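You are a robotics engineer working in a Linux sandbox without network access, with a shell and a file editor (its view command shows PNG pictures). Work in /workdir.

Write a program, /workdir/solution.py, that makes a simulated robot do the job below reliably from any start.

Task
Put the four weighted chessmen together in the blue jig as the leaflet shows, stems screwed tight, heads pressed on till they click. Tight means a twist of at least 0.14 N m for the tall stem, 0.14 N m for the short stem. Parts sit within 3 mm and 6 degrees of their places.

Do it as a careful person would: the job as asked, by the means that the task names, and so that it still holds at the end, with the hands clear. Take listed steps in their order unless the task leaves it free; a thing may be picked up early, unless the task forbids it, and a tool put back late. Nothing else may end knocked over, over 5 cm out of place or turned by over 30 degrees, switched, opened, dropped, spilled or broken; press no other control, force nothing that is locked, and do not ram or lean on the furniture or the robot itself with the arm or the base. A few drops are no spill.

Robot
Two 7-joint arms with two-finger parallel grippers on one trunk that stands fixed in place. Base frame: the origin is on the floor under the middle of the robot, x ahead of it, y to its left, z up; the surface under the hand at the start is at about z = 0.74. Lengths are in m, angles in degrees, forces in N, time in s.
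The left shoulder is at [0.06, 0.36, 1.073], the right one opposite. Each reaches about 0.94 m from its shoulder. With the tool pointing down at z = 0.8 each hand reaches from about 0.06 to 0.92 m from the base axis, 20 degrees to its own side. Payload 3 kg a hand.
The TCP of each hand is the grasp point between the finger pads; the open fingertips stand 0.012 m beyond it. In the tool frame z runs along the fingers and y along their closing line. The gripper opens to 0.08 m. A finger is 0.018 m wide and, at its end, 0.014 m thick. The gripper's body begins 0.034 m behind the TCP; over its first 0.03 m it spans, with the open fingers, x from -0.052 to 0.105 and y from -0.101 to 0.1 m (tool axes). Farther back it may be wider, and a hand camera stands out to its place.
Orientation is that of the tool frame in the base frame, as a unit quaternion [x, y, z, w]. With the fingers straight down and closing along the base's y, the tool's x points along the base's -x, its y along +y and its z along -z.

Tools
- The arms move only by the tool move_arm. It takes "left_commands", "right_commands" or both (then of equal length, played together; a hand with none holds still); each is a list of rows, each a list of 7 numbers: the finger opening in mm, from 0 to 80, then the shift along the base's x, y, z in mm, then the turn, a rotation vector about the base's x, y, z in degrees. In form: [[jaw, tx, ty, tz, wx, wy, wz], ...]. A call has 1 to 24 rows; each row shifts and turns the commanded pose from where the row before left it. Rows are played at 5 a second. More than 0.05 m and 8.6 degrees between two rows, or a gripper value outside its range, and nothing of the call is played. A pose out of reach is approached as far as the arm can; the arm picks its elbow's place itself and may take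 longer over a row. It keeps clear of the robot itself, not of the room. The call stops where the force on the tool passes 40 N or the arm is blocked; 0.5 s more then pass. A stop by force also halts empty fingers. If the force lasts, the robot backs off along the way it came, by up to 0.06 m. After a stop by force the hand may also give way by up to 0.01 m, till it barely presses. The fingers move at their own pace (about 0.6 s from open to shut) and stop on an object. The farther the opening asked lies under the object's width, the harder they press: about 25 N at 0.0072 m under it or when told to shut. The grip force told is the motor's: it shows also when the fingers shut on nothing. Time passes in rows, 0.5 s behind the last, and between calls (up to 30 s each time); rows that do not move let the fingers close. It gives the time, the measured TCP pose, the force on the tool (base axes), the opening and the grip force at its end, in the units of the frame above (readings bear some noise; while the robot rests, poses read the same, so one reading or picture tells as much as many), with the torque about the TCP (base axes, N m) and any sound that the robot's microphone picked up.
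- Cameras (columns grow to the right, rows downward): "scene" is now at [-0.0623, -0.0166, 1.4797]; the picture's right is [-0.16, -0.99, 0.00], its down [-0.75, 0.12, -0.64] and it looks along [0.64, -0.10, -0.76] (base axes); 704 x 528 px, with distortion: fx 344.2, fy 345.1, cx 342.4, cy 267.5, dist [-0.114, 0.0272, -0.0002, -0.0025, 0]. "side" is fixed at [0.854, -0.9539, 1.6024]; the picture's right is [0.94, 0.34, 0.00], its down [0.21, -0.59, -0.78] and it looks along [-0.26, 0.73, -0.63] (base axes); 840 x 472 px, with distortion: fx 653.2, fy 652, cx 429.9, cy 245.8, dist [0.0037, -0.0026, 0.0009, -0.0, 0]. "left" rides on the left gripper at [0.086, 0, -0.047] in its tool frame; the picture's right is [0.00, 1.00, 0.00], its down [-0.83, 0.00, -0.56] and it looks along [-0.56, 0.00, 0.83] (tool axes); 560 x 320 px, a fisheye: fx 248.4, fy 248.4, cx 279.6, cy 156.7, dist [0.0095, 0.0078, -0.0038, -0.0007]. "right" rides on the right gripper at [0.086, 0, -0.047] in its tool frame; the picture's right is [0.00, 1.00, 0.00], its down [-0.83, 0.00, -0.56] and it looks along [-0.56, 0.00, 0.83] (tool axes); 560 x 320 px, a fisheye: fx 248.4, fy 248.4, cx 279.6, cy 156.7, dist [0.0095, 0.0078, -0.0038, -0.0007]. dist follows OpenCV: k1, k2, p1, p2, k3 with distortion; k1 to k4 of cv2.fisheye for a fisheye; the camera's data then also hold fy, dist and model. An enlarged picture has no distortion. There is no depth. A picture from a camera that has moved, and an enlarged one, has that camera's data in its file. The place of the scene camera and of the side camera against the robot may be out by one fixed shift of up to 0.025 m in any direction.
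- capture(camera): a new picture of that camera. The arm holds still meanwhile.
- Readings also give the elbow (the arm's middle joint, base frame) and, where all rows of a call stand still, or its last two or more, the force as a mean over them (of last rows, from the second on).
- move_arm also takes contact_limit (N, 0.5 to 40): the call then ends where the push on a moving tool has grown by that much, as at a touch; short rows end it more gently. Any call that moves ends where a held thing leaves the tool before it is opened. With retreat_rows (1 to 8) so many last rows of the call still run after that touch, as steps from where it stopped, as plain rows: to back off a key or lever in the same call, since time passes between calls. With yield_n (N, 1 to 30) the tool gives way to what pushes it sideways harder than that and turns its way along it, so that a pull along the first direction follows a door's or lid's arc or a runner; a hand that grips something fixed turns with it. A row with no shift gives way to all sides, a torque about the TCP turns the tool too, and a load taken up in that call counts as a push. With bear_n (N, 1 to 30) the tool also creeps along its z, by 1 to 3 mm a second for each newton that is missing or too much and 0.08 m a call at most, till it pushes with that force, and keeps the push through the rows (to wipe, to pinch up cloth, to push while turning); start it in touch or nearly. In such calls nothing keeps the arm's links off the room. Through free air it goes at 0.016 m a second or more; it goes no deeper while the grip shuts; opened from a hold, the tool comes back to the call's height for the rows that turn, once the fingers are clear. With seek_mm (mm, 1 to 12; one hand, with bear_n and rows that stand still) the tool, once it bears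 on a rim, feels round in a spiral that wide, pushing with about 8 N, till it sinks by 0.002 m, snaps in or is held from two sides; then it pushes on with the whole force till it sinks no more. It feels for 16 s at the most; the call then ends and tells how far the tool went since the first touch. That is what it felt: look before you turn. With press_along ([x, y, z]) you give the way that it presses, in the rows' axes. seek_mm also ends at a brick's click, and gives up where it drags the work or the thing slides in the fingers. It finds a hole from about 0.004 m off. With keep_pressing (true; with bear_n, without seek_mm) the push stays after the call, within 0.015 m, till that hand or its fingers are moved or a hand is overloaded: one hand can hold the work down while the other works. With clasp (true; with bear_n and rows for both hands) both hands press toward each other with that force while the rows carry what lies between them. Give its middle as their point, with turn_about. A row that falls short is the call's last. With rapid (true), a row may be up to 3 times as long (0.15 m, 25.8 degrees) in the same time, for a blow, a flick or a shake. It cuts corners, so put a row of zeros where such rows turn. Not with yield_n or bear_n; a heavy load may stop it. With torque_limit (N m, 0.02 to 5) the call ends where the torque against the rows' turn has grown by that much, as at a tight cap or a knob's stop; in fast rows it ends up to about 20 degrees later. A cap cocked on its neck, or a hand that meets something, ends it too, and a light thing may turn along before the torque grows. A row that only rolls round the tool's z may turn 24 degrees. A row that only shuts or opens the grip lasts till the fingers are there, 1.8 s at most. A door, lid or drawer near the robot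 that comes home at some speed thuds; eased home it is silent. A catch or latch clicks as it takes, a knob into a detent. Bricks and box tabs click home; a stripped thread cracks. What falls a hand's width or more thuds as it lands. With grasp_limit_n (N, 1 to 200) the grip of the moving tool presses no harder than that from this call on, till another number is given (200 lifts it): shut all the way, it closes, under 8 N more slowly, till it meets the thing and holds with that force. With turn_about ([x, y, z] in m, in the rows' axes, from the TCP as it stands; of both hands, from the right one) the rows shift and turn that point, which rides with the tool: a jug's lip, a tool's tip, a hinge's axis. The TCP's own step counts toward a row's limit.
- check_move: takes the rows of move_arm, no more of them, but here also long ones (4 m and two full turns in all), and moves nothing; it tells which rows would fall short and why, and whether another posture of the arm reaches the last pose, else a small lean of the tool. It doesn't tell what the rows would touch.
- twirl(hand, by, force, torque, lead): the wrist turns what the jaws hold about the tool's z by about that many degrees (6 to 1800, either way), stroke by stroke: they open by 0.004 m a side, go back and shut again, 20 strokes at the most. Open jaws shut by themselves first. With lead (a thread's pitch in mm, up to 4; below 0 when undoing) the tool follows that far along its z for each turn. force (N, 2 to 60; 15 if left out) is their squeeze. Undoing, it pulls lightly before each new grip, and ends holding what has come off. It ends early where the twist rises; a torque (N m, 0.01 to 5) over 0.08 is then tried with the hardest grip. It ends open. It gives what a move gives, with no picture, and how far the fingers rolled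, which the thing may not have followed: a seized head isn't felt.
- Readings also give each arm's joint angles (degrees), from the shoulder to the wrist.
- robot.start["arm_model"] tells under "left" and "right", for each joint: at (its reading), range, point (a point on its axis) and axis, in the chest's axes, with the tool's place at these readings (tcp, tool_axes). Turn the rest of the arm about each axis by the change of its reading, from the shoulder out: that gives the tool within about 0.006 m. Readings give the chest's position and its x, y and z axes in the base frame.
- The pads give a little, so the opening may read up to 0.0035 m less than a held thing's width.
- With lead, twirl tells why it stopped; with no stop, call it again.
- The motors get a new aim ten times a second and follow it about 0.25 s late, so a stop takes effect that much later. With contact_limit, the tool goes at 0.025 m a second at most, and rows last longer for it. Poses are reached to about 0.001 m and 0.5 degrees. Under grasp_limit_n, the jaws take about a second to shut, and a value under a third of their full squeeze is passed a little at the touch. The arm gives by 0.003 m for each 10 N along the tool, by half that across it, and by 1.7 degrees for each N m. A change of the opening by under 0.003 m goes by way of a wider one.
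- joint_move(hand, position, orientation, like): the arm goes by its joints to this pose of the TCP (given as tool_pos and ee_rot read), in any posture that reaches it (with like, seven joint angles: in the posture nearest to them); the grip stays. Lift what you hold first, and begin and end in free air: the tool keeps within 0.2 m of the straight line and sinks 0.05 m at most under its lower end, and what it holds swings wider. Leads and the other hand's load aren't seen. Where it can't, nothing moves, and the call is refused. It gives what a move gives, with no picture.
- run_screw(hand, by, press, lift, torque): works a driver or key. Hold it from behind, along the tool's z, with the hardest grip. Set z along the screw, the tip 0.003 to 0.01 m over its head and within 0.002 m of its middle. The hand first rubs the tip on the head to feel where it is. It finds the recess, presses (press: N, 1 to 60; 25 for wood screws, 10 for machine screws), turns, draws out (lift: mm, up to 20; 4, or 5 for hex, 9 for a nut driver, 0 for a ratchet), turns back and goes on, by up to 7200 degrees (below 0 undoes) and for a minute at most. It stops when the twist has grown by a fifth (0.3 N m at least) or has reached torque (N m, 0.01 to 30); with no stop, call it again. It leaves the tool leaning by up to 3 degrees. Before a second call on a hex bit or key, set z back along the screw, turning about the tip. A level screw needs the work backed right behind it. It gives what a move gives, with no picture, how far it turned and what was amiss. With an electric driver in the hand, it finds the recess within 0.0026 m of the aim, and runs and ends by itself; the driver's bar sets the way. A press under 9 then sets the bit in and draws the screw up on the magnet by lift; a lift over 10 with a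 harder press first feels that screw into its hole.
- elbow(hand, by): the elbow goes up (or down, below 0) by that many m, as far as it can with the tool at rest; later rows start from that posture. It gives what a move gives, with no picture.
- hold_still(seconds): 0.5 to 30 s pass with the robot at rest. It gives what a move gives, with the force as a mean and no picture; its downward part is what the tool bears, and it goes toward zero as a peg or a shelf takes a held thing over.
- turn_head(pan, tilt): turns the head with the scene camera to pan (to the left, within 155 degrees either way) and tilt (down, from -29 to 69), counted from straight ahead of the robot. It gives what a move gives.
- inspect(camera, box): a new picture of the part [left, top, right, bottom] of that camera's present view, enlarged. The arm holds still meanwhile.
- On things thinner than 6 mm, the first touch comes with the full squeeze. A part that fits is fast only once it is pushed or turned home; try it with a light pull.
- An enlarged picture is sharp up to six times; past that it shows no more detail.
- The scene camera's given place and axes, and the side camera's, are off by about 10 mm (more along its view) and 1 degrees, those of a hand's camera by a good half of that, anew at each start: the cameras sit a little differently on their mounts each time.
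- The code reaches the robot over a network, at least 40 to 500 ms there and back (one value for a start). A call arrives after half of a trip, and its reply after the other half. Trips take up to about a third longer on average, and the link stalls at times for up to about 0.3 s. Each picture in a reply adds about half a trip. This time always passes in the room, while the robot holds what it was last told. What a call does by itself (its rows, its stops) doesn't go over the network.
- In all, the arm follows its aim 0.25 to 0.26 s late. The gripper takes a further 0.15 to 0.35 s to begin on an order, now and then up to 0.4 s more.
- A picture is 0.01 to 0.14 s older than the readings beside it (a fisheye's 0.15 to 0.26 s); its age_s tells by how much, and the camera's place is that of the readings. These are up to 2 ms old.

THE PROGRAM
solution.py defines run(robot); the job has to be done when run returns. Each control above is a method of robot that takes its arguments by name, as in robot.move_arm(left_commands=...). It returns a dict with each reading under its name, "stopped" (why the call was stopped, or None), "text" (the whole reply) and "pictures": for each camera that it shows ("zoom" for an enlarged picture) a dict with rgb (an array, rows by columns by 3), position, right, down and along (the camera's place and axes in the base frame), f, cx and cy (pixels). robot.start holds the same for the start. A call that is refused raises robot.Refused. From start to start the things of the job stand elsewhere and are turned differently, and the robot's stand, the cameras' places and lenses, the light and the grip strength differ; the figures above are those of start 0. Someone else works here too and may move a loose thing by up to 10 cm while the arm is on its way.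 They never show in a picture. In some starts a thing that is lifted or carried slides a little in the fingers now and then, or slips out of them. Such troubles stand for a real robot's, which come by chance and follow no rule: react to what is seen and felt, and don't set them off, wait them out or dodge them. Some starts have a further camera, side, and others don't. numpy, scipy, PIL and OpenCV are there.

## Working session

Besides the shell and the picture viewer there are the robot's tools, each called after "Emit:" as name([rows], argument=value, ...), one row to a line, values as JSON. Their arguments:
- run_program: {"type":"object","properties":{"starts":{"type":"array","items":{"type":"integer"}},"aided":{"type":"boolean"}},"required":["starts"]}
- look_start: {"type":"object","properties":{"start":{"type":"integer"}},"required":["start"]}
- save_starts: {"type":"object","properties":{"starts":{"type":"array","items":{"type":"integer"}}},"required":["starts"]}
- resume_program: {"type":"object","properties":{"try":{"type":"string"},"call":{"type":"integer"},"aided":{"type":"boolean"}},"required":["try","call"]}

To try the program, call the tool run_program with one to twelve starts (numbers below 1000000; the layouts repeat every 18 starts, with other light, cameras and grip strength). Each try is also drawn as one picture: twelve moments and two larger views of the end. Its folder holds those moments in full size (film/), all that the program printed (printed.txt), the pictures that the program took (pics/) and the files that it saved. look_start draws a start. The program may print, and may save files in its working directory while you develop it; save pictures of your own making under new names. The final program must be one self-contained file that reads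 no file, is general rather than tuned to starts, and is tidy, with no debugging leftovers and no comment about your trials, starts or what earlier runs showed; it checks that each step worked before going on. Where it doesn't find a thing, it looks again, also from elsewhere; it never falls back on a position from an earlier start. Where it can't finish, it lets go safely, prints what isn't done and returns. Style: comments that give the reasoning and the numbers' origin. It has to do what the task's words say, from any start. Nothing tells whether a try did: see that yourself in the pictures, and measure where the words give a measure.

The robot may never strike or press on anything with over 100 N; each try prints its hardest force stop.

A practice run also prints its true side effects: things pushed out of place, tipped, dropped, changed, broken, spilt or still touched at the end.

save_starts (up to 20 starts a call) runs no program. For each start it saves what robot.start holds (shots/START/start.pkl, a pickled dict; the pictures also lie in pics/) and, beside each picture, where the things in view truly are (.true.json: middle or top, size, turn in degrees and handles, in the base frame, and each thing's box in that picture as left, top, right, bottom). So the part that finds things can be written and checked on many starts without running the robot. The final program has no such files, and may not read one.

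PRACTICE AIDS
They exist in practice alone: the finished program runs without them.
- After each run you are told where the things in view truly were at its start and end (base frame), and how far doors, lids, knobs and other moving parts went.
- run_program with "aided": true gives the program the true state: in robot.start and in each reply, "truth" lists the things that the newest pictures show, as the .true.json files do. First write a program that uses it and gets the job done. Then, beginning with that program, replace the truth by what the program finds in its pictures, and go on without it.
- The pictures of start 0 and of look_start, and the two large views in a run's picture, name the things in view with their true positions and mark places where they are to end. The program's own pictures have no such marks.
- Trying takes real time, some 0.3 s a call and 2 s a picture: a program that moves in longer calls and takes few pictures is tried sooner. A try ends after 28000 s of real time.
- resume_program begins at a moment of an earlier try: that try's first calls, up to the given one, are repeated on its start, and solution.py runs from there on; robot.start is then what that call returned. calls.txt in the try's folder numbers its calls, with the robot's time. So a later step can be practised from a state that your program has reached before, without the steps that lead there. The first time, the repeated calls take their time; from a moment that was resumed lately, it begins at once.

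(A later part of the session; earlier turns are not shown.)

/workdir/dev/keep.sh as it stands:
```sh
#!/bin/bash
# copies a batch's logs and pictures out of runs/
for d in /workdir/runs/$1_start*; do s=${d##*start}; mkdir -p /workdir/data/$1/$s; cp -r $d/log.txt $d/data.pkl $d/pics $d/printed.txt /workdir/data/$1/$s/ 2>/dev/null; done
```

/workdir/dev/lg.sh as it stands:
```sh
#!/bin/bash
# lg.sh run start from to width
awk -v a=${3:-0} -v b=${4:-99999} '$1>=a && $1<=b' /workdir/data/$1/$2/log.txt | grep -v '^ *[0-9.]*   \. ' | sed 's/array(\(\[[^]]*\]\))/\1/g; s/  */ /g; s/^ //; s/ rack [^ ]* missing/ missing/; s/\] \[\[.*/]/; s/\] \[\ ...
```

Emit:
run_program(starts=[109,110,112,113,118,120,124,125], aided=true)

```text
start 109: the program ran to its end; ended at 1907 s after 1116 calls; force stops 0; side effects: none; picture: runs/018_start109/film.png
truly, at the start (base frame, m): large foot middle [0.613, 0.376, 0.757], turned -120.0 degrees; large steel weight middle [0.701, 0.252, 0.745], turned 19.0 degrees; large foot middle [0.868, 0.257, 0.757], turned 5.0 degrees; large steel weight middle [0.595, -0.159, 0.745], turned -94.0 degrees; small foot middle [0.633, 0.15, 0.757], turned -43.0 degrees; small steel weight middle [0.797, 0.175, 0.745], turned -173.0 degrees; small foot middle [0.604, 0.281, 0.757], turned -120.0 degrees; small steel weight middle [0.838, 0.097, 0.745], turned -132.0 degrees; tall stem middle [0.58, -0.409, 0.78], turned 116.0 degrees; king head middle [0.75, 0.097, 0.763], turned 32.0 degrees; tall stem middle [0.75, -0.448, 0.78], turned -113.0 degrees; queen head middle [0.577, 0.046, 0.756], turned -176.0 degrees; short stem middle [0.578, -0.01, 0.77], turned -1.0 degrees; bishop head middle [0.853, -0.25, 0.756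], turned 169.0 degrees; short stem middle [0.577, -0.219, 0.77], turned 99.0 degrees; rook head middle [0.769, -0.298, 0.754], turned -60.0 degrees
truly, at the end (base frame, m): large foot middle [0.694, 0.014, 0.765], turned -151.0 degrees; large steel weight middle [0.694, 0.014, 0.767], turned 19.0 degrees; large foot middle [0.694, -0.062, 0.765], turned -31.0 degrees; large steel weight middle [0.694, -0.062, 0.767], turned -94.0 degrees; small foot middle [0.694, -0.138, 0.765], turned -28.0 degrees; small steel weight middle [0.694, -0.138, 0.767], turned -170.0 degrees; small foot middle [0.694, -0.214, 0.765], turned -91.0 degrees; small steel weight middle [0.694, -0.214, 0.767], turned -135.0 degrees; tall stem middle [0.694, 0.014, 0.802], turned 60.0 degrees; king head middle [0.694, 0.014, 0.857], turned 89.0 degrees; tall stem middle [0.694, -0.062, 0.802], turned -170.0 degrees; queen head middle [0.694, -0.062, 0.85], turned -179.0 degrees; short stem middle [0.694, -0.138, 0.792], turned -52.0 degrees; bishop head middle [0.694, -0.138, 0.83], turned -90.0 degrees; short stem middle [0.694, -0.214, 0.792], turned 44.0 degrees; rook head middle [0.694, -0.214, 0.828], turned -90.0 degrees
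Trying again: the white small foot is not where it was seen.
All four chessmen stand finished in the jig. The stems took a twist of (N m): rook 0.22, bishop 0.28, queen 0.33, king 0.23.

start 110: the program ran to its end; ended at 1883 s after 1052 calls; force stops 0; side effects: none; picture: runs/018_start110/film.png
truly, at the start (base frame, m): large foot middle [0.577, 0.146, 0.757], turned -83.0 degrees; large steel weight middle [0.723, 0.243, 0.745], turned 125.0 degrees; large foot middle [0.517, -0.017, 0.757], turned 131.0 degrees; large steel weight middle [0.835, 0.044, 0.745], turned -73.0 degrees; small foot middle [0.581, 0.247, 0.757], turned -32.0 degrees; small steel weight middle [0.649, 0.162, 0.745], turned 143.0 degrees; small foot middle [0.796, 0.142, 0.757], turned 169.0 degrees; small steel weight middle [0.83, -0.254, 0.745], turned -72.0 degrees; tall stem middle [0.63, -0.38, 0.78], turned 35.0 degrees; king head middle [0.812, -0.048, 0.763], turned 179.0 degrees; tall stem middle [0.793, -0.385, 0.78], turned 68.0 degrees; queen head middle [0.718, -0.246, 0.756], turned -69.0 degrees; short stem middle [0.507, -0.122, 0.77], turned 12.0 degrees; bishop head middle [0.522, -0.179, 0.756], turned -65.0 degrees; short stem middle [0.494, -0.234, 0.77], turned 175.0 degrees; rook head middle [0.661, 0.114, 0.754], turned 113.0 degrees
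truly, at the end (base frame, m): large foot middle [0.644, 0.014, 0.765], turned -91.0 degrees; large steel weight middle [0.644, 0.014, 0.767], turned 123.0 degrees; large foot middle [0.644, -0.062, 0.765], turned 149.0 degrees; large steel weight middle [0.644, -0.062, 0.767], turned -73.0 degrees; small foot middle [0.644, -0.138, 0.765], turned -32.0 degrees; small steel weight middle [0.644, -0.138, 0.767], turned 140.0 degrees; small foot middle [0.644, -0.214, 0.765], turned 149.0 degrees; small steel weight middle [0.644, -0.214, 0.767], turned -74.0 degrees; tall stem middle [0.644, 0.014, 0.802], turned -19.0 degrees; king head middle [0.644, 0.014, 0.857], turned -89.0 degrees; tall stem middle [0.644, -0.062, 0.802], turned 43.0 degrees; queen head middle [0.644, -0.062, 0.85], turned -91.0 degrees; short stem middle [0.644, -0.138, 0.792], turned -44.0 degrees; bishop head middle [0.644, -0.138, 0.83], turned -89.0 degrees; short stem middle [0.644, -0.214, 0.792], turned 121.0 degrees; rook head middle [0.644, -0.214, 0.828], turned 91.0 degrees
All four chessmen stand finished in the jig. The stems took a twist of (N m): rook 0.30, bishop 0.24, queen 0.19, king 0.23.

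start 112: the program ran to its end; ended at 1893 s after 1110 calls; force stops 0; side effects: none; picture: runs/018_start112/film.png
truly, at the start (base frame, m): large foot middle [0.839, 0.216, 0.757], turned 165.0 degrees; large steel weight middle [0.5, -0.002, 0.745], turned 37.0 degrees; large foot middle [0.616, 0.198, 0.757], turned 39.0 degrees; large steel weight middle [0.514, 0.283, 0.745], turned 33.0 degrees; small foot middle [0.536, 0.119, 0.757], turned -99.0 degrees; small steel weight middle [0.453, 0.224, 0.745], turned -135.0 degrees; small foot middle [0.473, -0.136, 0.757], turned -39.0 degrees; small steel weight middle [0.754, 0.244, 0.745], turned -75.0 degrees; tall stem middle [0.474, -0.253, 0.78], turned 173.0 degrees; king head middle [0.556, -0.308, 0.763], turned 157.0 degrees; tall stem middle [0.838, -0.353, 0.78], turned -96.0 degrees; queen head middle [0.794, 0.043, 0.756], turned -65.0 degrees; short stem middle [0.417, -0.201, 0.77], turned 101.0 degrees; bishop head middle [0.44, -0.071, 0.756], turned 167.0 degrees; short stem middle [0.615, -0.421, 0.77], turned 21.0 degrees; rook head middle [0.721, 0.169, 0.754], turned 121.0 degrees
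truly, at the end (base frame, m): large foot middle [0.594, 0.014, 0.765], turned 150.0 degrees; large steel weight middle [0.594, -0.062, 0.767], turned 35.0 degrees; large foot middle [0.594, -0.062, 0.765], turned 29.0 degrees; large steel weight middle [0.595, 0.015, 0.767], turned 32.0 degrees; small foot middle [0.594, -0.138, 0.765], turned -92.0 degrees; small steel weight middle [0.595, -0.214, 0.767], turned -135.0 degrees; small foot middle [0.595, -0.214, 0.765], turned -90.0 degrees; small steel weight middle [0.594, -0.138, 0.767], turned -78.0 degrees; tall stem middle [0.594, 0.014, 0.802], turned 118.0 degrees; king head middle [0.594, 0.014, 0.857], turned 90.0 degrees; tall stem middle [0.594, -0.062, 0.802], turned -150.0 degrees; queen head middle [0.594, -0.062, 0.85], turned -45.0 degrees; short stem middle [0.594, -0.138, 0.792], turned 46.0 degrees; bishop head middle [0.594, -0.138, 0.83], turned -88.0 degrees; short stem middle [0.595, -0.214, 0.792], turned -33.0 degrees; rook head middle [0.594, -0.214, 0.828], turned 90.0 degrees
Trying again: the fingers did not find the steel large weight.
All four chessmen stand finished in the jig. The stems took a twist of (N m): rook 0.28, bishop 0.28, queen 0.24, king 0.24.

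start 113: the program ran to its end; ended at 4223 s after 2285 calls; force stops 0; side effects: none; picture: runs/018_start113/film.png
truly, at the start (base frame, m): large foot middle [0.752, 0.318, 0.757], turned 5.0 degrees; large steel weight middle [0.765, -0.112, 0.745], turned -110.0 degrees; large foot middle [0.498, 0.177, 0.757], turned -171.0 degrees; large steel weight middle [0.448, 0.102, 0.745], turned -9.0 degrees; small foot middle [0.683, 0.246, 0.757], turned 169.0 degrees; small steel weight middle [0.687, 0.315, 0.745], turned 14.0 degrees; small foot middle [0.684, 0.062, 0.757], turned 172.0 degrees; small steel weight middle [0.733, 0.142, 0.745], turned -120.0 degrees; tall stem middle [0.536, -0.332, 0.78], turned -14.0 degrees; king head middle [0.453, -0.181, 0.763], turned 83.0 degrees; tall stem middle [0.7, -0.311, 0.78], turned -114.0 degrees; queen head middle [0.427, -0.081, 0.756], turned -70.0 degrees; short stem middle [0.448, 0.001, 0.77], turned 106.0 degrees; bishop head middle [0.569, -0.387, 0.756], turned 177.0 degrees; short stem middle [0.718, -0.385, 0.77], turned -62.0 degrees; rook head middle [0.508, 0.021, 0.754], turned 137.0 degrees
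truly, at the end (base frame, m): large foot middle [0.72, -0.356, 0.757], turned -173.0 degrees; large steel weight middle [0.595, -0.062, 0.767], turned -106.0 degrees; large foot middle [0.594, -0.062, 0.765], turned -152.0 degrees; large steel weight middle [0.72, -0.356, 0.759], turned -143.0 degrees; small foot middle [0.594, -0.138, 0.765], turned 148.0 degrees; small steel weight middle [0.594, -0.138, 0.767], turned 0.0 degrees; small foot middle [0.594, -0.214, 0.765], turned 148.0 degrees; small steel weight middle [0.594, -0.214, 0.767], turned -123.0 degrees; tall stem middle [0.72, -0.356, 0.8], turned 76.0 degrees; king head middle [0.453, -0.181, 0.763], turned 83.0 degrees; tall stem middle [0.594, -0.062, 0.802], turned -171.0 degrees; queen head middle [0.427, -0.081, 0.756], turned -70.0 degrees; short stem middle [0.594, -0.138, 0.792], turned 51.0 degrees; bishop head middle [0.569, -0.387, 0.756], turned 177.0 degrees; short stem middle [0.594, -0.214, 0.792], turned -118.0 degrees; rook head middle [0.508, 0.021, 0.754], turned 137.0 degrees
Trying again: the fingers did not find the collar of the white tall stem.
Trying again: no white tall stem is to be seen.
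Trying again: the white tall stem is not where it was seen.
Trying again: the white tall stem is not where it was seen.
Trying again: no white tall stem is to be seen.
Trying again: no white tall stem is to be seen.
Trying again: no white tall stem is to be seen.
Giving up: no white tall stem is to be seen.
Not done: the black rook head is not in its place; the white bishop head is not in its place; the black queen head is not in its place; the white tall stem is not in its place; the white king head is not in its place.

start 118: the program ran to its end; ended at 1730 s after 1018 calls; force stops 0; side effects: none; picture: runs/018_start118/film.png
truly, at the start (base frame, m): large foot middle [0.674, 0.4, 0.757], turned -173.0 degrees; large steel weight middle [0.345, 0.344, 0.745], turned 153.0 degrees; large foot middle [0.76, 0.524, 0.757], turned -153.0 degrees; large steel weight middle [0.786, 0.066, 0.745], turned 16.0 degrees; small foot middle [0.464, 0.156, 0.757], turned -41.0 degrees; small steel weight middle [0.561, 0.372, 0.745], turned -124.0 degrees; small foot middle [0.803, 0.339, 0.757], turned 110.0 degrees; small steel weight middle [0.672, 0.203, 0.745], turned -22.0 degrees; tall stem middle [0.686, -0.168, 0.78], turned 121.0 degrees; king head middle [0.601, -0.056, 0.771], turned 8.0 degrees; tall stem middle [0.454, -0.243, 0.78], turned 55.0 degrees; queen head middle [0.691, 0.258, 0.756], turned -92.0 degrees; short stem middle [0.757, -0.264, 0.77], turned 164.0 degrees; bishop head middle [0.736, 0.304, 0.756], turned -109.0 degrees; short stem middle [0.522, -0.144, 0.77], turned -110.0 degrees; rook head middle [0.706, 0.216, 0.754], turned -69.0 degrees
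truly, at the end (base frame, m): large foot middle [0.594, 0.164, 0.765], turned -148.0 degrees; large steel weight middle [0.594, 0.164, 0.767], turned 155.0 degrees; large foot middle [0.594, 0.088, 0.765], turned 149.0 degrees; large steel weight middle [0.594, 0.089, 0.767], turned 17.0 degrees; small foot middle [0.594, 0.012, 0.765], turned -28.0 degrees; small steel weight middle [0.594, 0.013, 0.767], turned -121.0 degrees; small foot middle [0.594, -0.064, 0.765], turned 90.0 degrees; small steel weight middle [0.594, -0.064, 0.767], turned -22.0 degrees; tall stem middle [0.594, 0.164, 0.802], turned 69.0 degrees; king head middle [0.594, 0.164, 0.857], turned 92.0 degrees; tall stem middle [0.594, 0.088, 0.802], turned -2.0 degrees; queen head middle [0.594, 0.088, 0.85], turned -90.0 degrees; short stem middle [0.594, 0.012, 0.792], turned 127.0 degrees; bishop head middle [0.594, 0.012, 0.83], turned -89.0 degrees; short stem middle [0.594, -0.064, 0.792], turned -164.0 degrees; rook head middle [0.594, -0.064, 0.828], turned -90.0 degrees
Trying again: the cameras do not agree on the jig.
All four chessmen stand finished in the jig. The stems took a twist of (N m): rook 0.32, bishop 0.32, queen 0.39, king 0.24.

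start 120: the program ran to its end; ended at 1706 s after 957 calls; force stops 0; side effects: none; picture: runs/018_start120/film.png
truly, at the start (base frame, m): large foot middle [0.757, 0.441, 0.757], turned -46.0 degrees; large steel weight middle [0.674, 0.415, 0.745], turned 63.0 degrees; large foot middle [0.671, 0.289, 0.757], turned 87.0 degrees; large steel weight middle [0.58, 0.151, 0.745], turned 72.0 degrees; small foot middle [0.557, 0.284, 0.757], turned 119.0 degrees; small steel weight middle [0.735, 0.351, 0.745], turned -98.0 degrees; small foot middle [0.792, 0.289, 0.757], turned 110.0 degrees; small steel weight middle [0.868, 0.289, 0.745], turned -79.0 degrees; tall stem middle [0.586, -0.184, 0.78], turned -55.0 degrees; king head middle [0.767, -0.041, 0.763], turned -31.0 degrees; tall stem middle [0.928, -0.229, 0.78], turned 94.0 degrees; queen head middle [0.766, -0.207, 0.756], turned -139.0 degrees; short stem middle [0.782, -0.125, 0.77], turned -129.0 degrees; bishop head middle [0.531, 0.204, 0.756], turned 14.0 degrees; short stem middle [0.798, -0.422, 0.77], turned 89.0 degrees; rook head middle [0.859, 0.108, 0.762], turned 126.0 degrees
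truly, at the end (base frame, m): large foot middle [0.694, 0.164, 0.765], turned -31.0 degrees; large steel weight middle [0.694, 0.165, 0.767], turned 61.0 degrees; large foot middle [0.694, 0.089, 0.765], turned 90.0 degrees; large steel weight middle [0.694, 0.089, 0.767], turned 71.0 degrees; small foot middle [0.694, 0.012, 0.765], turned 88.0 degrees; small steel weight middle [0.694, 0.013, 0.767], turned -101.0 degrees; small foot middle [0.694, -0.064, 0.765], turned 89.0 degrees; small steel weight middle [0.694, -0.064, 0.767], turned -80.0 degrees; tall stem middle [0.694, 0.164, 0.802], turned -110.0 degrees; king head middle [0.694, 0.164, 0.857], turned -92.0 degrees; tall stem middle [0.694, 0.089, 0.802], turned 40.0 degrees; queen head middle [0.694, 0.088, 0.85], turned -134.0 degrees; short stem middle [0.694, 0.012, 0.792], turned 175.0 degrees; bishop head middle [0.694, 0.012, 0.83], turned -90.0 degrees; short stem middle [0.694, -0.064, 0.792], turned 33.0 degrees; rook head middle [0.694, -0.064, 0.828], turned 91.0 degrees
All four chessmen stand finished in the jig. The stems took a twist of (N m): rook 0.36, bishop 0.33, queen 0.22, king 0.26.

start 124: the program ran to its end; ended at 2553 s after 1598 calls; force stops 0; side effects: none; picture: runs/018_start124/film.png
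truly, at the start (base frame, m): large foot middle [0.519, 0.301, 0.757], turned 49.0 degrees; large steel weight middle [0.456, 0.208, 0.745], turned 155.0 degrees; large foot middle [0.706, 0.129, 0.757], turned -171.0 degrees; large steel weight middle [0.553, 0.098, 0.745], turned -36.0 degrees; small foot middle [0.406, -0.077, 0.757], turned 42.0 degrees; small steel weight middle [0.718, 0.074, 0.745], turned 171.0 degrees; small foot middle [0.465, 0.092, 0.757], turned -90.0 degrees; small steel weight middle [0.485, -0.164, 0.745], turned -165.0 degrees; tall stem middle [0.677, -0.362, 0.78], turned 137.0 degrees; king head middle [0.662, 0.046, 0.763], turned -11.0 degrees; tall stem middle [0.46, -0.325, 0.78], turned 22.0 degrees; queen head middle [0.675, -0.216, 0.752], turned 80.0 degrees; short stem middle [0.501, -0.239, 0.77], turned -31.0 degrees; bishop head middle [0.633, 0.113, 0.756], turned 146.0 degrees; short stem middle [0.404, -0.442, 0.77], turned -29.0 degrees; rook head middle [0.78, -0.129, 0.754], turned 165.0 degrees
truly, at the end (base frame, m): large foot middle [0.594, -0.036, 0.765], turned 29.0 degrees; large steel weight middle [0.594, -0.036, 0.767], turned 153.0 degrees; large foot middle [0.594, -0.112, 0.765], turned -151.0 degrees; large steel weight middle [0.594, -0.112, 0.767], turned -37.0 degrees; small foot middle [0.594, -0.188, 0.765], turned 32.0 degrees; small foot middle [0.594, -0.264, 0.765], turned 29.0 degrees; small steel weight middle [0.594, -0.263, 0.767], turned 179.0 degrees; tall stem middle [0.594, -0.036, 0.802], turned 82.0 degrees; king head middle [0.594, -0.036, 0.857], turned -90.0 degrees; tall stem middle [0.594, -0.112, 0.802], turned -39.0 degrees; queen head middle [0.594, -0.112, 0.85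], turned 136.0 degrees; short stem middle [0.594, -0.188, 0.792], turned -39.0 degrees; bishop head middle [0.594, -0.188, 0.83], turned -89.0 degrees; short stem middle [0.594, -0.264, 0.792], turned -83.0 degrees; rook head middle [0.594, -0.264, 0.828], turned 180.0 degrees
Trying again: the black small foot has slipped out of the fingers.
Trying again: there is no room to put the black small foot down.
Trying again: the black small foot is not where it was seen.
All four chessmen stand finished in the jig. The stems took a twist of (N m): rook 0.27, bishop 0.27, queen 0.25, king 0.27.

start 125: the program ran to its end; ended at 1713 s after 1009 calls; force stops 0; side effects: none; picture: runs/018_start125/film.png
truly, at the start (base frame, m): large foot middle [0.447, 0.169, 0.757], turned 65.0 degrees; large steel weight middle [0.723, 0.388, 0.745], turned 119.0 degrees; large foot middle [0.735, 0.175, 0.757], turned 55.0 degrees; large steel weight middle [0.846, 0.353, 0.745], turned -15.0 degrees; small foot middle [0.39, 0.257, 0.757], turned -25.0 degrees; small steel weight middle [0.65, 0.38, 0.745], turned -54.0 degrees; small foot middle [0.45, 0.001, 0.757], turned -174.0 degrees; small steel weight middle [0.802, 0.145, 0.745], turned -148.0 degrees; tall stem middle [0.641, -0.36, 0.78], turned -50.0 degrees; king head middle [0.669, 0.259, 0.763], turned -26.0 degrees; tall stem middle [0.414, -0.058, 0.78], turned -88.0 degrees; queen head middle [0.721, 0.066, 0.764], turned 58.0 degrees; short stem middle [0.517, -0.157, 0.77], turned -4.0 degrees; bishop head middle [0.795, -0.028, 0.756], turned -3.0 degrees; short stem middle [0.556, -0.293, 0.77], turned 180.0 degrees; rook head middle [0.513, 0.035, 0.754], turned 141.0 degrees
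truly, at the end (base frame, m): large foot middle [0.594, 0.164, 0.765], turned 89.0 degrees; large steel weight middle [0.595, 0.088, 0.767], turned 118.0 degrees; large foot middle [0.594, 0.088, 0.765], turned 29.0 degrees; large steel weight middle [0.595, 0.164, 0.767], turned -15.0 degrees; small foot middle [0.594, 0.012, 0.765], turned -32.0 degrees; small steel weight middle [0.595, 0.012, 0.767], turned -59.0 degrees; small foot middle [0.594, -0.064, 0.765], turned -152.0 degrees; small steel weight middle [0.595, -0.064, 0.767], turned -150.0 degrees; tall stem middle [0.594, 0.164, 0.802], turned -104.0 degrees; king head middle [0.594, 0.164, 0.857], turned -89.0 degrees; tall stem middle [0.594, 0.088, 0.802], turned -143.0 degrees; queen head middle [0.594, 0.088, 0.85], turned 43.0 degrees; short stem middle [0.594, 0.012, 0.792], turned -59.0 degrees; bishop head middle [0.594, 0.012, 0.83], turned -90.0 degrees; short stem middle [0.594, -0.064, 0.792], turned 106.0 degrees; rook head middle [0.594, -0.064, 0.828], turned -179.0 degrees
Trying again: the fingers did not find the steel large weight.
All four chessmen stand finished in the jig. The stems took a twist of (N m): rook 0.23, bishop 0.32, queen 0.24, king 0.24.
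```

```bash
cd /workdir; dev/keep.sh 018; grep -n 'TROUBLE' data/018/113/log.txt | head -3 | cut -c1-200; t=$(grep -m1 TROUBLE data/018/113/log.txt | awk '{print $1}'); awk -v t=$t '$1>t-150 && $1<t+40' data/018/113/log.txt | cut -c1-250 | tail -70
```

```text
647:1153.8 TROUBLE ('king', 2) the fingers did not find the collar of the white tall stem
813:1609.4 TROUBLE ('king', 2) no white tall stem is to be seen
1000:2115.8 TROUBLE ('king', 2) the white tall stem is not where it was seen
1087.7   . r [593.4 -62.1 839.5 111.3   0.3] F [ 0.2  0.1 -0.6] Tz 0.19 o 20.7 q [ 17. 113. -73.] 
1089.2   . r [593.4 -62.  839.4 110.6   0.2] F [-0.4  0.5 -0.7] Tz 0.22 o 20.7 q [ 17. 113. -72.] 
1090.3   . r [593.4 -62.  839.4 110.6   0.2] F [-0.9  0.   0.4] Tz 0.17 o 20.7 q [ 17. 113. -72.] 
1091.5   . r [593.4 -62.  839.4 110.6   0.2] F [-0.6 -0.6 -0.5] Tz 0.2 o 20.7 q [ 17. 113. -72.] 
1092.7   . r [593.4 -62.  839.4 110.6   0.2] F [ 0.5 -0.7  1.4] Tz 0.16 o 20.7 q [ 17. 113. -72.] 
1092.7 twist 0.21 [ 8 11 21 24 19 22 18]
1094.0   . r [593.4 -62.  839.4 110.1   0.2] F [ 0.7 -0.9 -0.6] Tz 0.01 o 36.6 q [ 17. 113. -72.] 
1095.5   . r [592.9 -62.9 879.5 110.    0.2] F [ 0.2 -0.9 -0.7] Tz -0.05 o 36.6 q [ 18. 114. -73.] 
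1096.5   . r [593.5 -61.4 890.8 110.    0.2] F [ 0.   0.3 -0.2] Tz -0.02 o 36.6 q [ 19. 114. -73.] 
1097.7   . r [593.6 -61.4 891.  110.1   0.2] F [ 0.  -0.6 -0.3] Tz -0.01 o 36.6 q [ 19. 114. -73.] 
1097.7 at home black tall stem pic 113 score 0.72 moved [-1.   0.6 -0.8] [0.3 0.2 0. ] true-found [ 1.5 -0.4 -1. ] yaw 99 tilt 0
1097.7 move white tall stem [ 535.9 -332.8  741.4] right [ 535.8 -332.7  794.4  105.     0. ] None tilt 0.17 cost 0.0 to [593.6  13.8 763.3] 0.0
1103.7   . r [ 536.4 -332.3  869.1  105.2    0.2] F [-0.1  0.4 -0.1] Tz -0.02 o 36.6 q [ 13. 142. -99.] 
1104.9   . r [ 536.6 -332.1  869.1  105.1    0. ] F [-0.6  0.3 -0.3] Tz 0.05 o 36.6 q [ 13. 142. -99.] 
1104.9 locate white tall stem pic 116 score 0.76 moved [-0.8  0.5  0. ] [ 0.2  0.1 -0. ] true-found [ 1.   0.4 -1.8] yaw -14 tilt 0
1107.3   . r [ 535.6 -332.3  857.2  105.1    0. ] F [ 0.5 -0.5 -0.5] Tz -0.05 o 36.6 q [ 13. 142. -98.] 
1108.2   . r [ 535.6 -332.3  857.3  105.1    0. ] F [ 0.2  0.1 -0.4] Tz 0.01 o 36.6 q [ 13. 142. -98.] 
1109.0   . r [ 534.5 -332.1  857.5  105.1   -0. ] F [ 0.3  0.2 -0.3] Tz 0.01 o 36.6 q [ 13. 142. -98.] 
1110.0   . r [ 534.4 -332.1  857.4  105.1    0. ] F [0.1 0.8 0. ] Tz -0.01 o 36.6 q [ 13. 142. -98.] 
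1110.8   . r [ 534.6 -333.4  857.2  105.1    0. ] F [-0.5  0.8 -0.4] Tz 0.01 o 36.6 q [ 12. 142. -98.] 
1111.7   . r [ 535.5 -332.1  857.4  105.1    0. ] F [ 0.2 -0.7 -0.5] Tz 0.01 o 36.6 q [ 13. 142. -98.] 
1112.6   . r [ 534.5 -333.1  857.3  105.1   -0. ] F [0.6 1.  0.3] Tz 0.04 o 36.6 q [ 12. 142. -98.] 
1113.5   . r [ 535.5 -332.2  857.2  105.1    0. ] F [-0.3 -0.1 -0.1] Tz 0.0 o 36.6 q [ 13. 142. -98.] 
1114.4   . r [ 535.5 -332.2  857.2  105.1    0. ] F [ 0.3 -0.5  0.2] Tz 0.0 o 36.6 q [ 13. 142. -98.] 
1117.7   . r [ 535.5 -332.5  794.9  105.2    0. ] F [-0.4  0.2 -0.5] Tz -0.05 o 36.6 q [  9. 141. -94.] 
1118.6   . r [ 534.7 -332.5  794.9  105.1    0. ] F [ 0.7 -0.6  0.4] Tz 0.0 o 36.6 q [  9. 141. -94.] 
1119.9   . r [ 534.7 -332.5  795.   105.1   -0.1] F [ 0.5  0.  -0.6] Tz 0.03 o 14.2 q [  9. 141. -94.] 
1119.9 gripped white tall stem width 14.94 opening 14.2
1122.2   . r [ 534.5 -332.4  804.5  105.1   -0.1] F [ 0.5  0.2 -1. ] Tz 0.0 o 14.2 q [ 10. 141. -95.] 
1127.2   . r [593.8  11.3 874.6 104.6  -0.5] F [-0.2  0.5  0.4] Tz 0.0 o 14.4 q [ 16. 104. -62.] 
1128.4   . r [593.8  11.2 874.8 104.6  -0.5] F [-0.6  0.1  0.5] Tz -0.02 o 14.4 q [ 16. 104. -62.] 
1128.4 in hand white tall stem pic 118 score 0.57 moved [0.  0.7 4.5] [ 0.  0. -0.] true-found [ 0.9 -0.  -1. ] yaw -17 tilt 1
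1131.5   . r [595.5  15.4 852.4 105.1  -0.5] F [-0.6  0.2 -0.5] Tz 0.01 o 14.4 q [ 16. 103. -62.] 
1132.4   . r [595.4  15.5 852.5 105.1  -0.5] F [ 0.   0.1 -0.5] Tz 0.01 o 14.4 q [ 16. 103. -62.] 
1133.3   . r [594.4  14.1 852.6 105.1  -0.5] F [ 0.7  0.  -0.6] Tz -0.04 o 14.4 q [ 16. 103. -62.] 
1134.6   . r [594.8  14.5 839.4 105.1  -0.5] F [0.  0.  0.1] Tz -0.03 o 14.4 q [ 15. 103. -61.] 
1135.5   . r [594.1  13.6 837.7 105.1  -0.5] F [ 0.4 -0.1 -0.7] Tz -0.01 o 14.4 q [ 15. 103. -61.] 
1136.3   . r [593.9  13.7 837.7 105.1  -0.5] F [-0.4 -0.1 -0.1] Tz -0.02 o 14.4 q [ 15. 103. -61.] 
1137.2   . r [593.9  13.7 837.7 105.1  -0.5] F [ 0.1 -1.  -0.3] Tz -0.01 o 14.4 q [ 15. 103. -61.] 
1138.1   . r [594.8  15.  837.6 105.1  -0.5] F [ 0.8 -0.4  0.4] Tz -0.04 o 14.4 q [ 15. 103. -61.] 
1139.0   . r [594.9  14.9 837.9 105.1  -0.5] F [-0.2  0.3 -1.1] Tz -0.01 o 14.4 q [ 15. 103. -61.] 
1139.9   . r [594.1  13.8 837.9 105.1  -0.5] F [ 0.6 -0.5 -0.3] Tz -0.01 o 14.4 q [ 15. 103. -61.] 
1142.2   . r [594.1  14.1 827.7 105.2  -0.3] F [-0.2 -0.3 -0.3] Tz 0.0 o 14.4 q [ 15. 103. -61.] ["stopped in row 7 (right hand): the force on the tool changed by as much as was asked; the commanded pose now lies on the row's line, as far along as t"
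1142.2 touched at 0.04 [-0.6  0.2]
1144.9   . r [594.3  13.8 827.  -15.2  -0.4] F [-1.3  1.9  3.2] Tz 0.05 o 14.3 q [ -7. 103.  46.] 
1146.4   . r [594.8  13.3 828.3 -15.3  -0.4] F [-0.8 -0.6  2.1] Tz 0.02 o 37.9 q [ -6. 103.  46.] 
1147.7   . r [593.6  13.  835.2 -14.8  -0.3] F [-0.3 -1.  -1. ] Tz 0.02 o 38.1 q [ -7. 103.  46.] 
1151.6   . r [593.5  14.  840.5 120.1  -0.2] F [-0.8 -0.8 -0.7] Tz -0.02 o 38.1 q [ 19. 104. -74.] 
1152.5   . r [593.9  14.  839.2 119.9   0.1] F [ 0.5 -0.4 -0.8] Tz 0.0 o 38.1 q [ 19. 103. -74.] 
1153.8   . r [593.8  14.  839.7 119.9   0. ] F [-0.3 -0.6  0.1] Tz 0.0 o 14.2 q [ 19. 103. -74.] 
1153.8 TROUBLE ('king', 2) the fingers did not find the collar of the white tall stem
1155.0   . r [593.9  14.  839.7 119.9   0. ] F [-0.9 -1.2  0.7] Tz 0.01 o 14.2 q [ 19. 103. -74.] 
1156.2   . r [593.9  14.  839.4 119.9   0. ] F [ 0.3 -0.4 -0.7] Tz -0.01 o 38.5 q [ 19. 103. -74.] 
1157.9   . r [594.5  13.2 930.3 119.9   0.1] F [ 0.1  0.5 -1.1] Tz -0.02 o 38.5 q [ 22. 103. -77.] 
1159.8   . r [592.   14.5 891.2 119.9  -0.1] F [-0.5 -0.8 -1. ] Tz 0.0 o 37.1 q [ 21. 104. -75.] 
1161.0   . r [592.   14.4 891.3 119.9  -0.1] F [-0.3  0.9 -1.3] Tz 0.01 o 37.1 q [ 21. 104. -75.] 
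1161.0 at home white tall stem pic 120 score 0.07 moved [-0.1  0.1  1.3] [-0.  0.  0.] true-found [  0.5 -75.9  -3.1] yaw 99 tilt 0
1165.0   . r [595.3  13.  890.6 209.8  -0.1] F [-0.1  0.  -1.5] Tz 0.0 o 37.1 q [  36.  103. -158.] 
1166.2   . r [595.4  12.8 891.4 209.9  -0.1] F [ 1.1  0.5 -1.2] Tz 0.0 o 37.1 q [  36.  103. -158.] 
1166.2 at home white tall stem pic 122 score 0.08 moved [-0.1  0.  10.9] [-0. -0. -0.] true-found [  0.4 -75.8 -12.8] yaw 99 tilt 0
1172.6   . r [592.3  13.5 891.2  29.7   0.1] F [-0.4 -0.8 -1.1] Tz 0.03 o 37.1 q [  5. 104.   8.] 
1173.8   . r [592.4  13.3 891.1  29.9   0.1] F [ 0.   0.2 -0.5] Tz 0.0 o 37.1 q [  5. 104.   7.] 
1173.8 at home white tall stem pic 124 score 0.09 moved [-0.1  0.2  9.4] [-0.1 -0.  -0. ] true-found [  0.5 -76.  -11.2] yaw 99 tilt 0
1175.3   . r [593.1  12.3 899.1  30.   -0.2] F [-0.1  0.2 -1.2] Tz 0.02 o 37.1 q [  5. 104.   8.] 
1176.7   . r [ 566.8   -3.1 1001.2   30.     0.1] F [ 0.1 -0.1 -0.7] Tz 0.04 o 37.1 q [  6. 108.   7.] 
1179.3   . r [ 379.8 -480.5 1129.5    0.1    0.1] F [ 0.5 -0.6 -0.7] Tz 0.0 o 37.1 q [ -0. 147. -20.] 
1188.0   . l [ 641.4  130.  1048.1   29.6  -15.1] F [-0.1  0.6  0.5] Tz 0.04 o 37.7 q [25. 92. 50.] 
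1189.1   . l [ 641.5  130.1 1047.8   29.6  -15.2] F [ 0.5 -1.  -0.8] Tz 0.01 o 37.7 q [25. 93. 50.] 
1191.1   . l [ 660.   260.2 1051.6   30.4    9.9] F [-0.3 -0.1 -0.7] Tz 0.01 o 37.7 q [ 18. 114.  48.] 
1192.3   . l [ 659.9  260.2 1051.4   30.4    9.9] F [-0.2  0.4 -0.4] Tz 0.0 o 37.7 q [ 18. 114.  48.] 
```

```bash
cd /workdir; dev/lg.sh 018 124 0 1400 190 | grep -v 'gripped\|touched' | head -90
```

```text
129.9 jig [ 594.1 -150.3 740.5] 89.93 0.89 {'scene': [ 1.6, 11.5, -14.8, -0.3, -0.2, -0. ], 'left': [ 1. , -3.9, 5.1, -0.1, -0.1, -0.2], 'right': [-0.4, -3. , -3.9, 0.1, -0.1, -0.4]}
129.9 stock 15 weakest [] missing [('queen head', 'black')]
243.4 examined [ 683.9 -207.2] pic 54 3 black queen head [ 672.3 -217. 753.9] tilt 79 score 0.51 true-found [ 0.2 1.1 -1.4] tilt 81
243.4 stock 16 weakest ['black queen head [ 691. -218. 750.] 79 0.51'] missing []
243.4 move black small foot [466.1 91.2 740.5] right [466.1 91.2 759.7 29.7 0. ] None tilt 0.03 cost 0.0 to [ 594. -264.3 748.5] 0.0
258.0 locate black small foot pic 57 score 0.83 moved [-0.4 0.6 -0. ] [-0. 0. 0.4] true-found [-0.6 0.3 -0.5] yaw 0 tilt 0
280.4 TROUBLE ('rook', 0) the black small foot has slipped out of the fingers
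335.7 stock 14 weakest [] missing [('small foot', 'black'), ('queen head', 'black')]
381.5 examined [ 598.8 -264.2] pic 82 3 black small foot [ 595.2 -262.2 768. ] tilt 129 score 0.58 true-found [ 0.6 0.8 -1.3] tilt 130
381.5 stock 15 weakest ['black small foot [ 593. -256. 773.] 129 0.58'] missing [('queen head', 'black')]
419.0 examined [ 649. -352.] pic 88 3 white tall stem [ 677.4 -363. 770.6] tilt 0 score 0.86 true-found [-0.3 0.9 -1.1] tilt 0
443.2 examined [ 631.8 -268. ] pic 94 3 black small foot [ 595.2 -262.2 768. ] tilt 129 score 0.58 true-found [ 0.6 0.8 -1.3] tilt 130
468.0 examined [ 684. -207.5] pic 100 3 black queen head [ 672.4 -216.9 753.4] tilt 81 score 0.53 true-found [ 0.1 1. -1. ] tilt 81
468.0 stock 16 weakest ['black small foot [ 593. -256. 773.] 129 0.58', 'black queen head [ 691. -218. 750.] 81 0.53'] missing []
468.0 move black small foot [ 593.3 -256.3 773.1] right [ 597.3 -268.5 773.4 107.9 32. ] None tilt 129.33 cost 348.46 to [ 552. -456. 740.5] 0.0
497.5 locate black small foot pic 103 score 0.82 moved [-1. 1.9 -0.6] [1.4 1.1 1.2] true-found [ 1.6 -1.1 -0.7] yaw 11 tilt 130
512.8 TROUBLE ('rook', 0) there is no room to put the black small foot down
578.5 stock 14 weakest [] missing [('small foot', 'black'), ('queen head', 'black')]
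619.8 examined [ 536.8 -458.3] pic 130 3 black small foot [ 539.8 -458.1 760.8] tilt 91 score 0.57 true-found [ 0.2 0.7 -0.6] tilt 90
619.8 stock 15 weakest ['black small foot [ 548. -459. 761.] 91 0.57'] missing [('queen head', 'black')]
659.6 examined [ 686.4 -206. ] pic 136 3 black queen head [ 673. -217.4 753.1] tilt 81 score 0.52 true-found [-0.5 1.5 -0.8] tilt 81
659.6 stock 16 weakest ['black small foot [ 548. -459. 761.] 91 0.57', 'black queen head [ 692. -218. 750.] 81 0.52'] missing []
659.6 move black small foot [ 547.8 -458.5 760.9] right [ 537. -458. 769.1 357.1 0. ] None tilt 90.98 cost 0.0 to [ 552. -456. 740.5] 0.0
685.6 locate black small foot pic 139 score 0.88 moved [ 1.3 0.2 -1.2] [ 1.1 -0.5 0.6] true-found [-1.1 0.4 0.6] yaw -3 tilt 90
704.1 in hand black small foot pic 141 score 0.69 moved [0. 0. 0.] [0. 0. 0.] true-found [-0.8 0.4 0.5] yaw -5 tilt 36
767.3 stock 15 weakest [] missing [('queen head', 'black')]
809.7 examined [ 524. -440.] pic 166 3 black small foot [ 547.3 -453.8 748.5] tilt 0 score 0.73 true-found [-0.3 0.8 -0.5] tilt 0
834.9 examined [ 540. -426.] pic 172 3 black small foot [ 547.3 -453.8 748.5] tilt 0 score 0.73 true-found [-0.3 0.8 -0.5] tilt 0
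860.4 examined [ 683.7 -207.3] pic 178 3 black queen head [ 673.1 -217.3 753.1] tilt 81 score 0.50 true-found [-0.5 1.4 -0.8] tilt 81
860.4 stock 16 weakest ['black queen head [ 692. -218. 750.] 81 0.50'] missing []
860.4 move black small foot [ 547.3 -453.8 740.5] right [ 547.3 -453.8 759.7 0.7 0. ] None tilt 0.09 cost 0.0 to [ 594. -264.3 748.5] 0.0
876.3 locate black small foot pic 181 score 0.0 moved [0. 0. 0.] [0. 0. 0.] true-found [-48.3 -49.2 -0.5] yaw -2 tilt 0
876.3 TROUBLE ('rook', 0) the black small foot is not where it was seen
929.4 stock 15 weakest [] missing [('queen head', 'black')]
976.4 examined [ 683.7 -207.5] pic 206 3 black queen head [ 672.3 -217.1 753.9] tilt 79 score 0.56 true-found [ 0.2 1.3 -1.5] tilt 81
976.4 stock 16 weakest ['black queen head [ 691. -218. 750.] 79 0.56'] missing []
976.4 move black small foot [ 498.4 -503.7 740.5] right [ 498.4 -503.7 759.7 0.1 0. ] None tilt 0.06 cost 0.0 to [ 594. -264.3 748.5] 0.0
990.1 locate black small foot pic 209 score 0.79 moved [ 0.7 0.6 -0.1] [ 0. 0.1 -0.5] true-found [-0. 0.1 -0.5] yaw -1 tilt 0
1009.0 in hand black small foot pic 211 score 0.85 moved [0. 0. 0.] [0. 0. 0.] true-found [-0.5 0.3 0.1] yaw 0 tilt 0
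1028.1 sought to -0.27 [0.4 0.8]
1033.0 at home black small foot pic 213 score 0.61 moved [ 0.9 0.2 -1.1] [-0. -0. 0.6] true-found [-0.9 1.1 0.6] yaw -1 tilt 0
1033.0 move white small foot [406. -77.4 740.5] right [406.1 -77.4 759.7 101.8 0. ] None tilt 0.04 cost 0.0 to [ 594.1 -188.3 748.5] 0.0
1042.2 locate white small foot pic 216 score 0.86 moved [-1.3 0. -0.1] [-0.1 -0. -0.4] true-found [ 1.2 0.4 -0.5] yaw 1 tilt 0
1057.1 in hand white small foot pic 218 score 0.85 moved [0. 0. 0.] [0. 0. 0.] true-found [0.2 0.6 0.1] yaw 0 tilt 0
1073.5 at home white small foot pic 220 score 0.63 moved [-0.8 0.9 -0.6] [ 0. -0. -0.2] true-found [0.7 0.4 0.1] yaw 0 tilt 0
1073.5 move black large foot [707.3 127.9 740.7] left [707.4 127.9 759.9 248.6 0. ] None tilt 0.31 cost 40.0 to [ 594.2 -112.3 748.5] 0.0
1084.8 locate black large foot pic 223 score 0.84 moved [-0.3 -0.4 -0.1] [ 0.1 -0. 0.3] true-found [-1. 1.5 -0.4] yaw 0 tilt 0
1104.9 in hand black large foot pic 225 score 0.59 moved [0. 0. 0.] [0. 0. 0.] true-found [0.4 1.2 0.2] yaw 0 tilt 0
1113.9 at home black large foot pic 227 score 0.67 moved [ 0.5 -1.9 -0.1] [ 0. 0. -0.] true-found [-0.7 2.2 -0.4] yaw 0 tilt 0
1113.9 move white large foot [519.9 300.7 740.6] left [519.9 300.7 759.8 288.9 0. ] None tilt 0.14 cost 0.0 to [594.3 -36.3 748.5] 0.0
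1119.5 locate white large foot pic 230 score 0.96 moved [-0.1 -0.3 -0.1] [0.1 0. 0.4] true-found [-0.8 0.6 -0.4] yaw 0 tilt 0
1140.0 in hand white large foot pic 232 score 0.89 moved [0. 0. 0.] [0. 0. 0.] true-found [ 0.3 0.5 -0.9] yaw 0 tilt 0
1154.4 sought to 4.34 [-0.6 0.1]
1155.5 in hand white large foot pic 234 score 0.42 moved [0. 0. 0.] [0. 0. 0.] true-found [ 0.5 0.2 -4.8] yaw 0 tilt 1
1159.7 in hand white large foot pic 236 score 0.91 moved [-1. 0.3 4.3] [ 0. -0.3 0. ] true-found [-0.3 1.4 -0.2] yaw 0 tilt 0
1170.1 at home white large foot pic 238 score 0.65 moved [ 0.6 -0.2 -0.9] [ 0. 0.1 -0.1] true-found [-0.8 1.5 0.4] yaw 0 tilt 0
1170.1 move steel small weight [ 484.9 -164.3 740.5] right [ 484.9 -164.3 754.5 60. 0. ] None tilt 0.05 cost 40.0 to [ 594. -264.3 762.5] 0.0
1183.9 locate steel small weight pic 241 score 0.93 moved [-0.9 0.4 -0. ] [-0. 0. 0.] true-found [ 1. -0.1 -0.5] yaw -165 tilt 0
1203.0 in hand steel small weight pic 243 score 0.74 moved [0. 0. 0.] [0. 0. 0.] true-found [-0. 0.9 -0.4] yaw -165 tilt 0
1220.2 at home steel small weight pic 245 score 0.88 moved [ 0.4 -0.5 -0.4] [ 0. -0. 0.] true-found [-0.3 -0.2 -0.1] yaw 90 tilt 0
1220.2 move steel small weight [718.4 72.4 740.5] left [718.4 72.4 754.5 210. 0. ] None tilt 0.04 cost 40.0 to [ 594.1 -188.3 762.5] 0.0
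1244.2 locate steel small weight pic 248 score 0.87 moved [ 0.2 0.5 -0. ] [ 0. -0. -0.] true-found [-0.6 1.1 -0.5] yaw 171 tilt 0
1261.8 in hand steel small weight pic 250 score 0.73 moved [0. 0. 0.] [0. 0. 0.] true-found [ 0.2 0.4 -0.6] yaw 171 tilt 0
1278.8 at home steel small weight pic 252 score 0.61 moved [ 0.3 -0.3 2.9] [ 0. -0. -0.] true-found [-1.3 0.5 -3.5] yaw 81 tilt 0
1283.5 at home steel small weight pic 254 score 0.59 moved [-0.6 -0.2 1.8] [ 0. 0. -0.] true-found [-0.4 0.5 -2.3] yaw 81 tilt 0
1283.5 move steel large weight [553.3 97.3 740.5] left [553.4 97.3 754.5 270. 0. ] None tilt 0.05 cost 0.0 to [ 594.2 -112.3 762.5] 0.0
1295.6 locate steel large weight pic 257 score 0.92 moved [ 0. -0. -0.] [ 0. -0. -0.] true-found [-0.4 0.7 -0.5] yaw -36 tilt 0
1317.0 in hand steel large weight pic 259 score 0.58 moved [0. 0. 0.] [0. 0. 0.] true-found [ 0.2 1.1 -0.1] yaw -36 tilt 0
1330.8 at home steel large weight pic 261 score 0.99 moved [ 0.7 0.6 -0.1] [-0.1 0. 0. ] true-found [-0.9 0.7 -0.4] yaw -126 tilt 0
1330.8 move steel large weight [456.7 208.1 740.5] left [456.7 208.1 754.5 285. 0. ] None tilt 0.04 cost 0.0 to [594.3 -36.3 762.5] 0.0
1342.3 locate steel large weight pic 264 score 0.92 moved [ 0. -0.1 -0. ] [-0. -0. -0.] true-found [-0.7 -0. -0.5] yaw 155 tilt 0
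1363.0 in hand steel large weight pic 266 score 0.74 moved [0. 0. 0.] [0. 0. 0.] true-found [-0.4 0.9 -0.5] yaw 155 tilt 0
1376.9 at home steel large weight pic 268 score 0.6 moved [-0.5 -0.3 0.7] [ 0. -0. 0.] true-found [ 0.2 0.6 -1.2] yaw 65 tilt 0
1376.9 move black short stem [ 403.4 -442.5 740.6] right [ 403.3 -442.4 778.6 75. 0. ] None tilt 0.26 cost 40.0 to [ 594. -264.3 762.5] 0.0
1388.3 locate black short stem pic 271 score 0.89 moved [-0.7 0.3 -0. ] [ 0.3 -0.1 -0. ] true-found [ 1.3 0.2 -1. ] yaw -29 tilt 0
```

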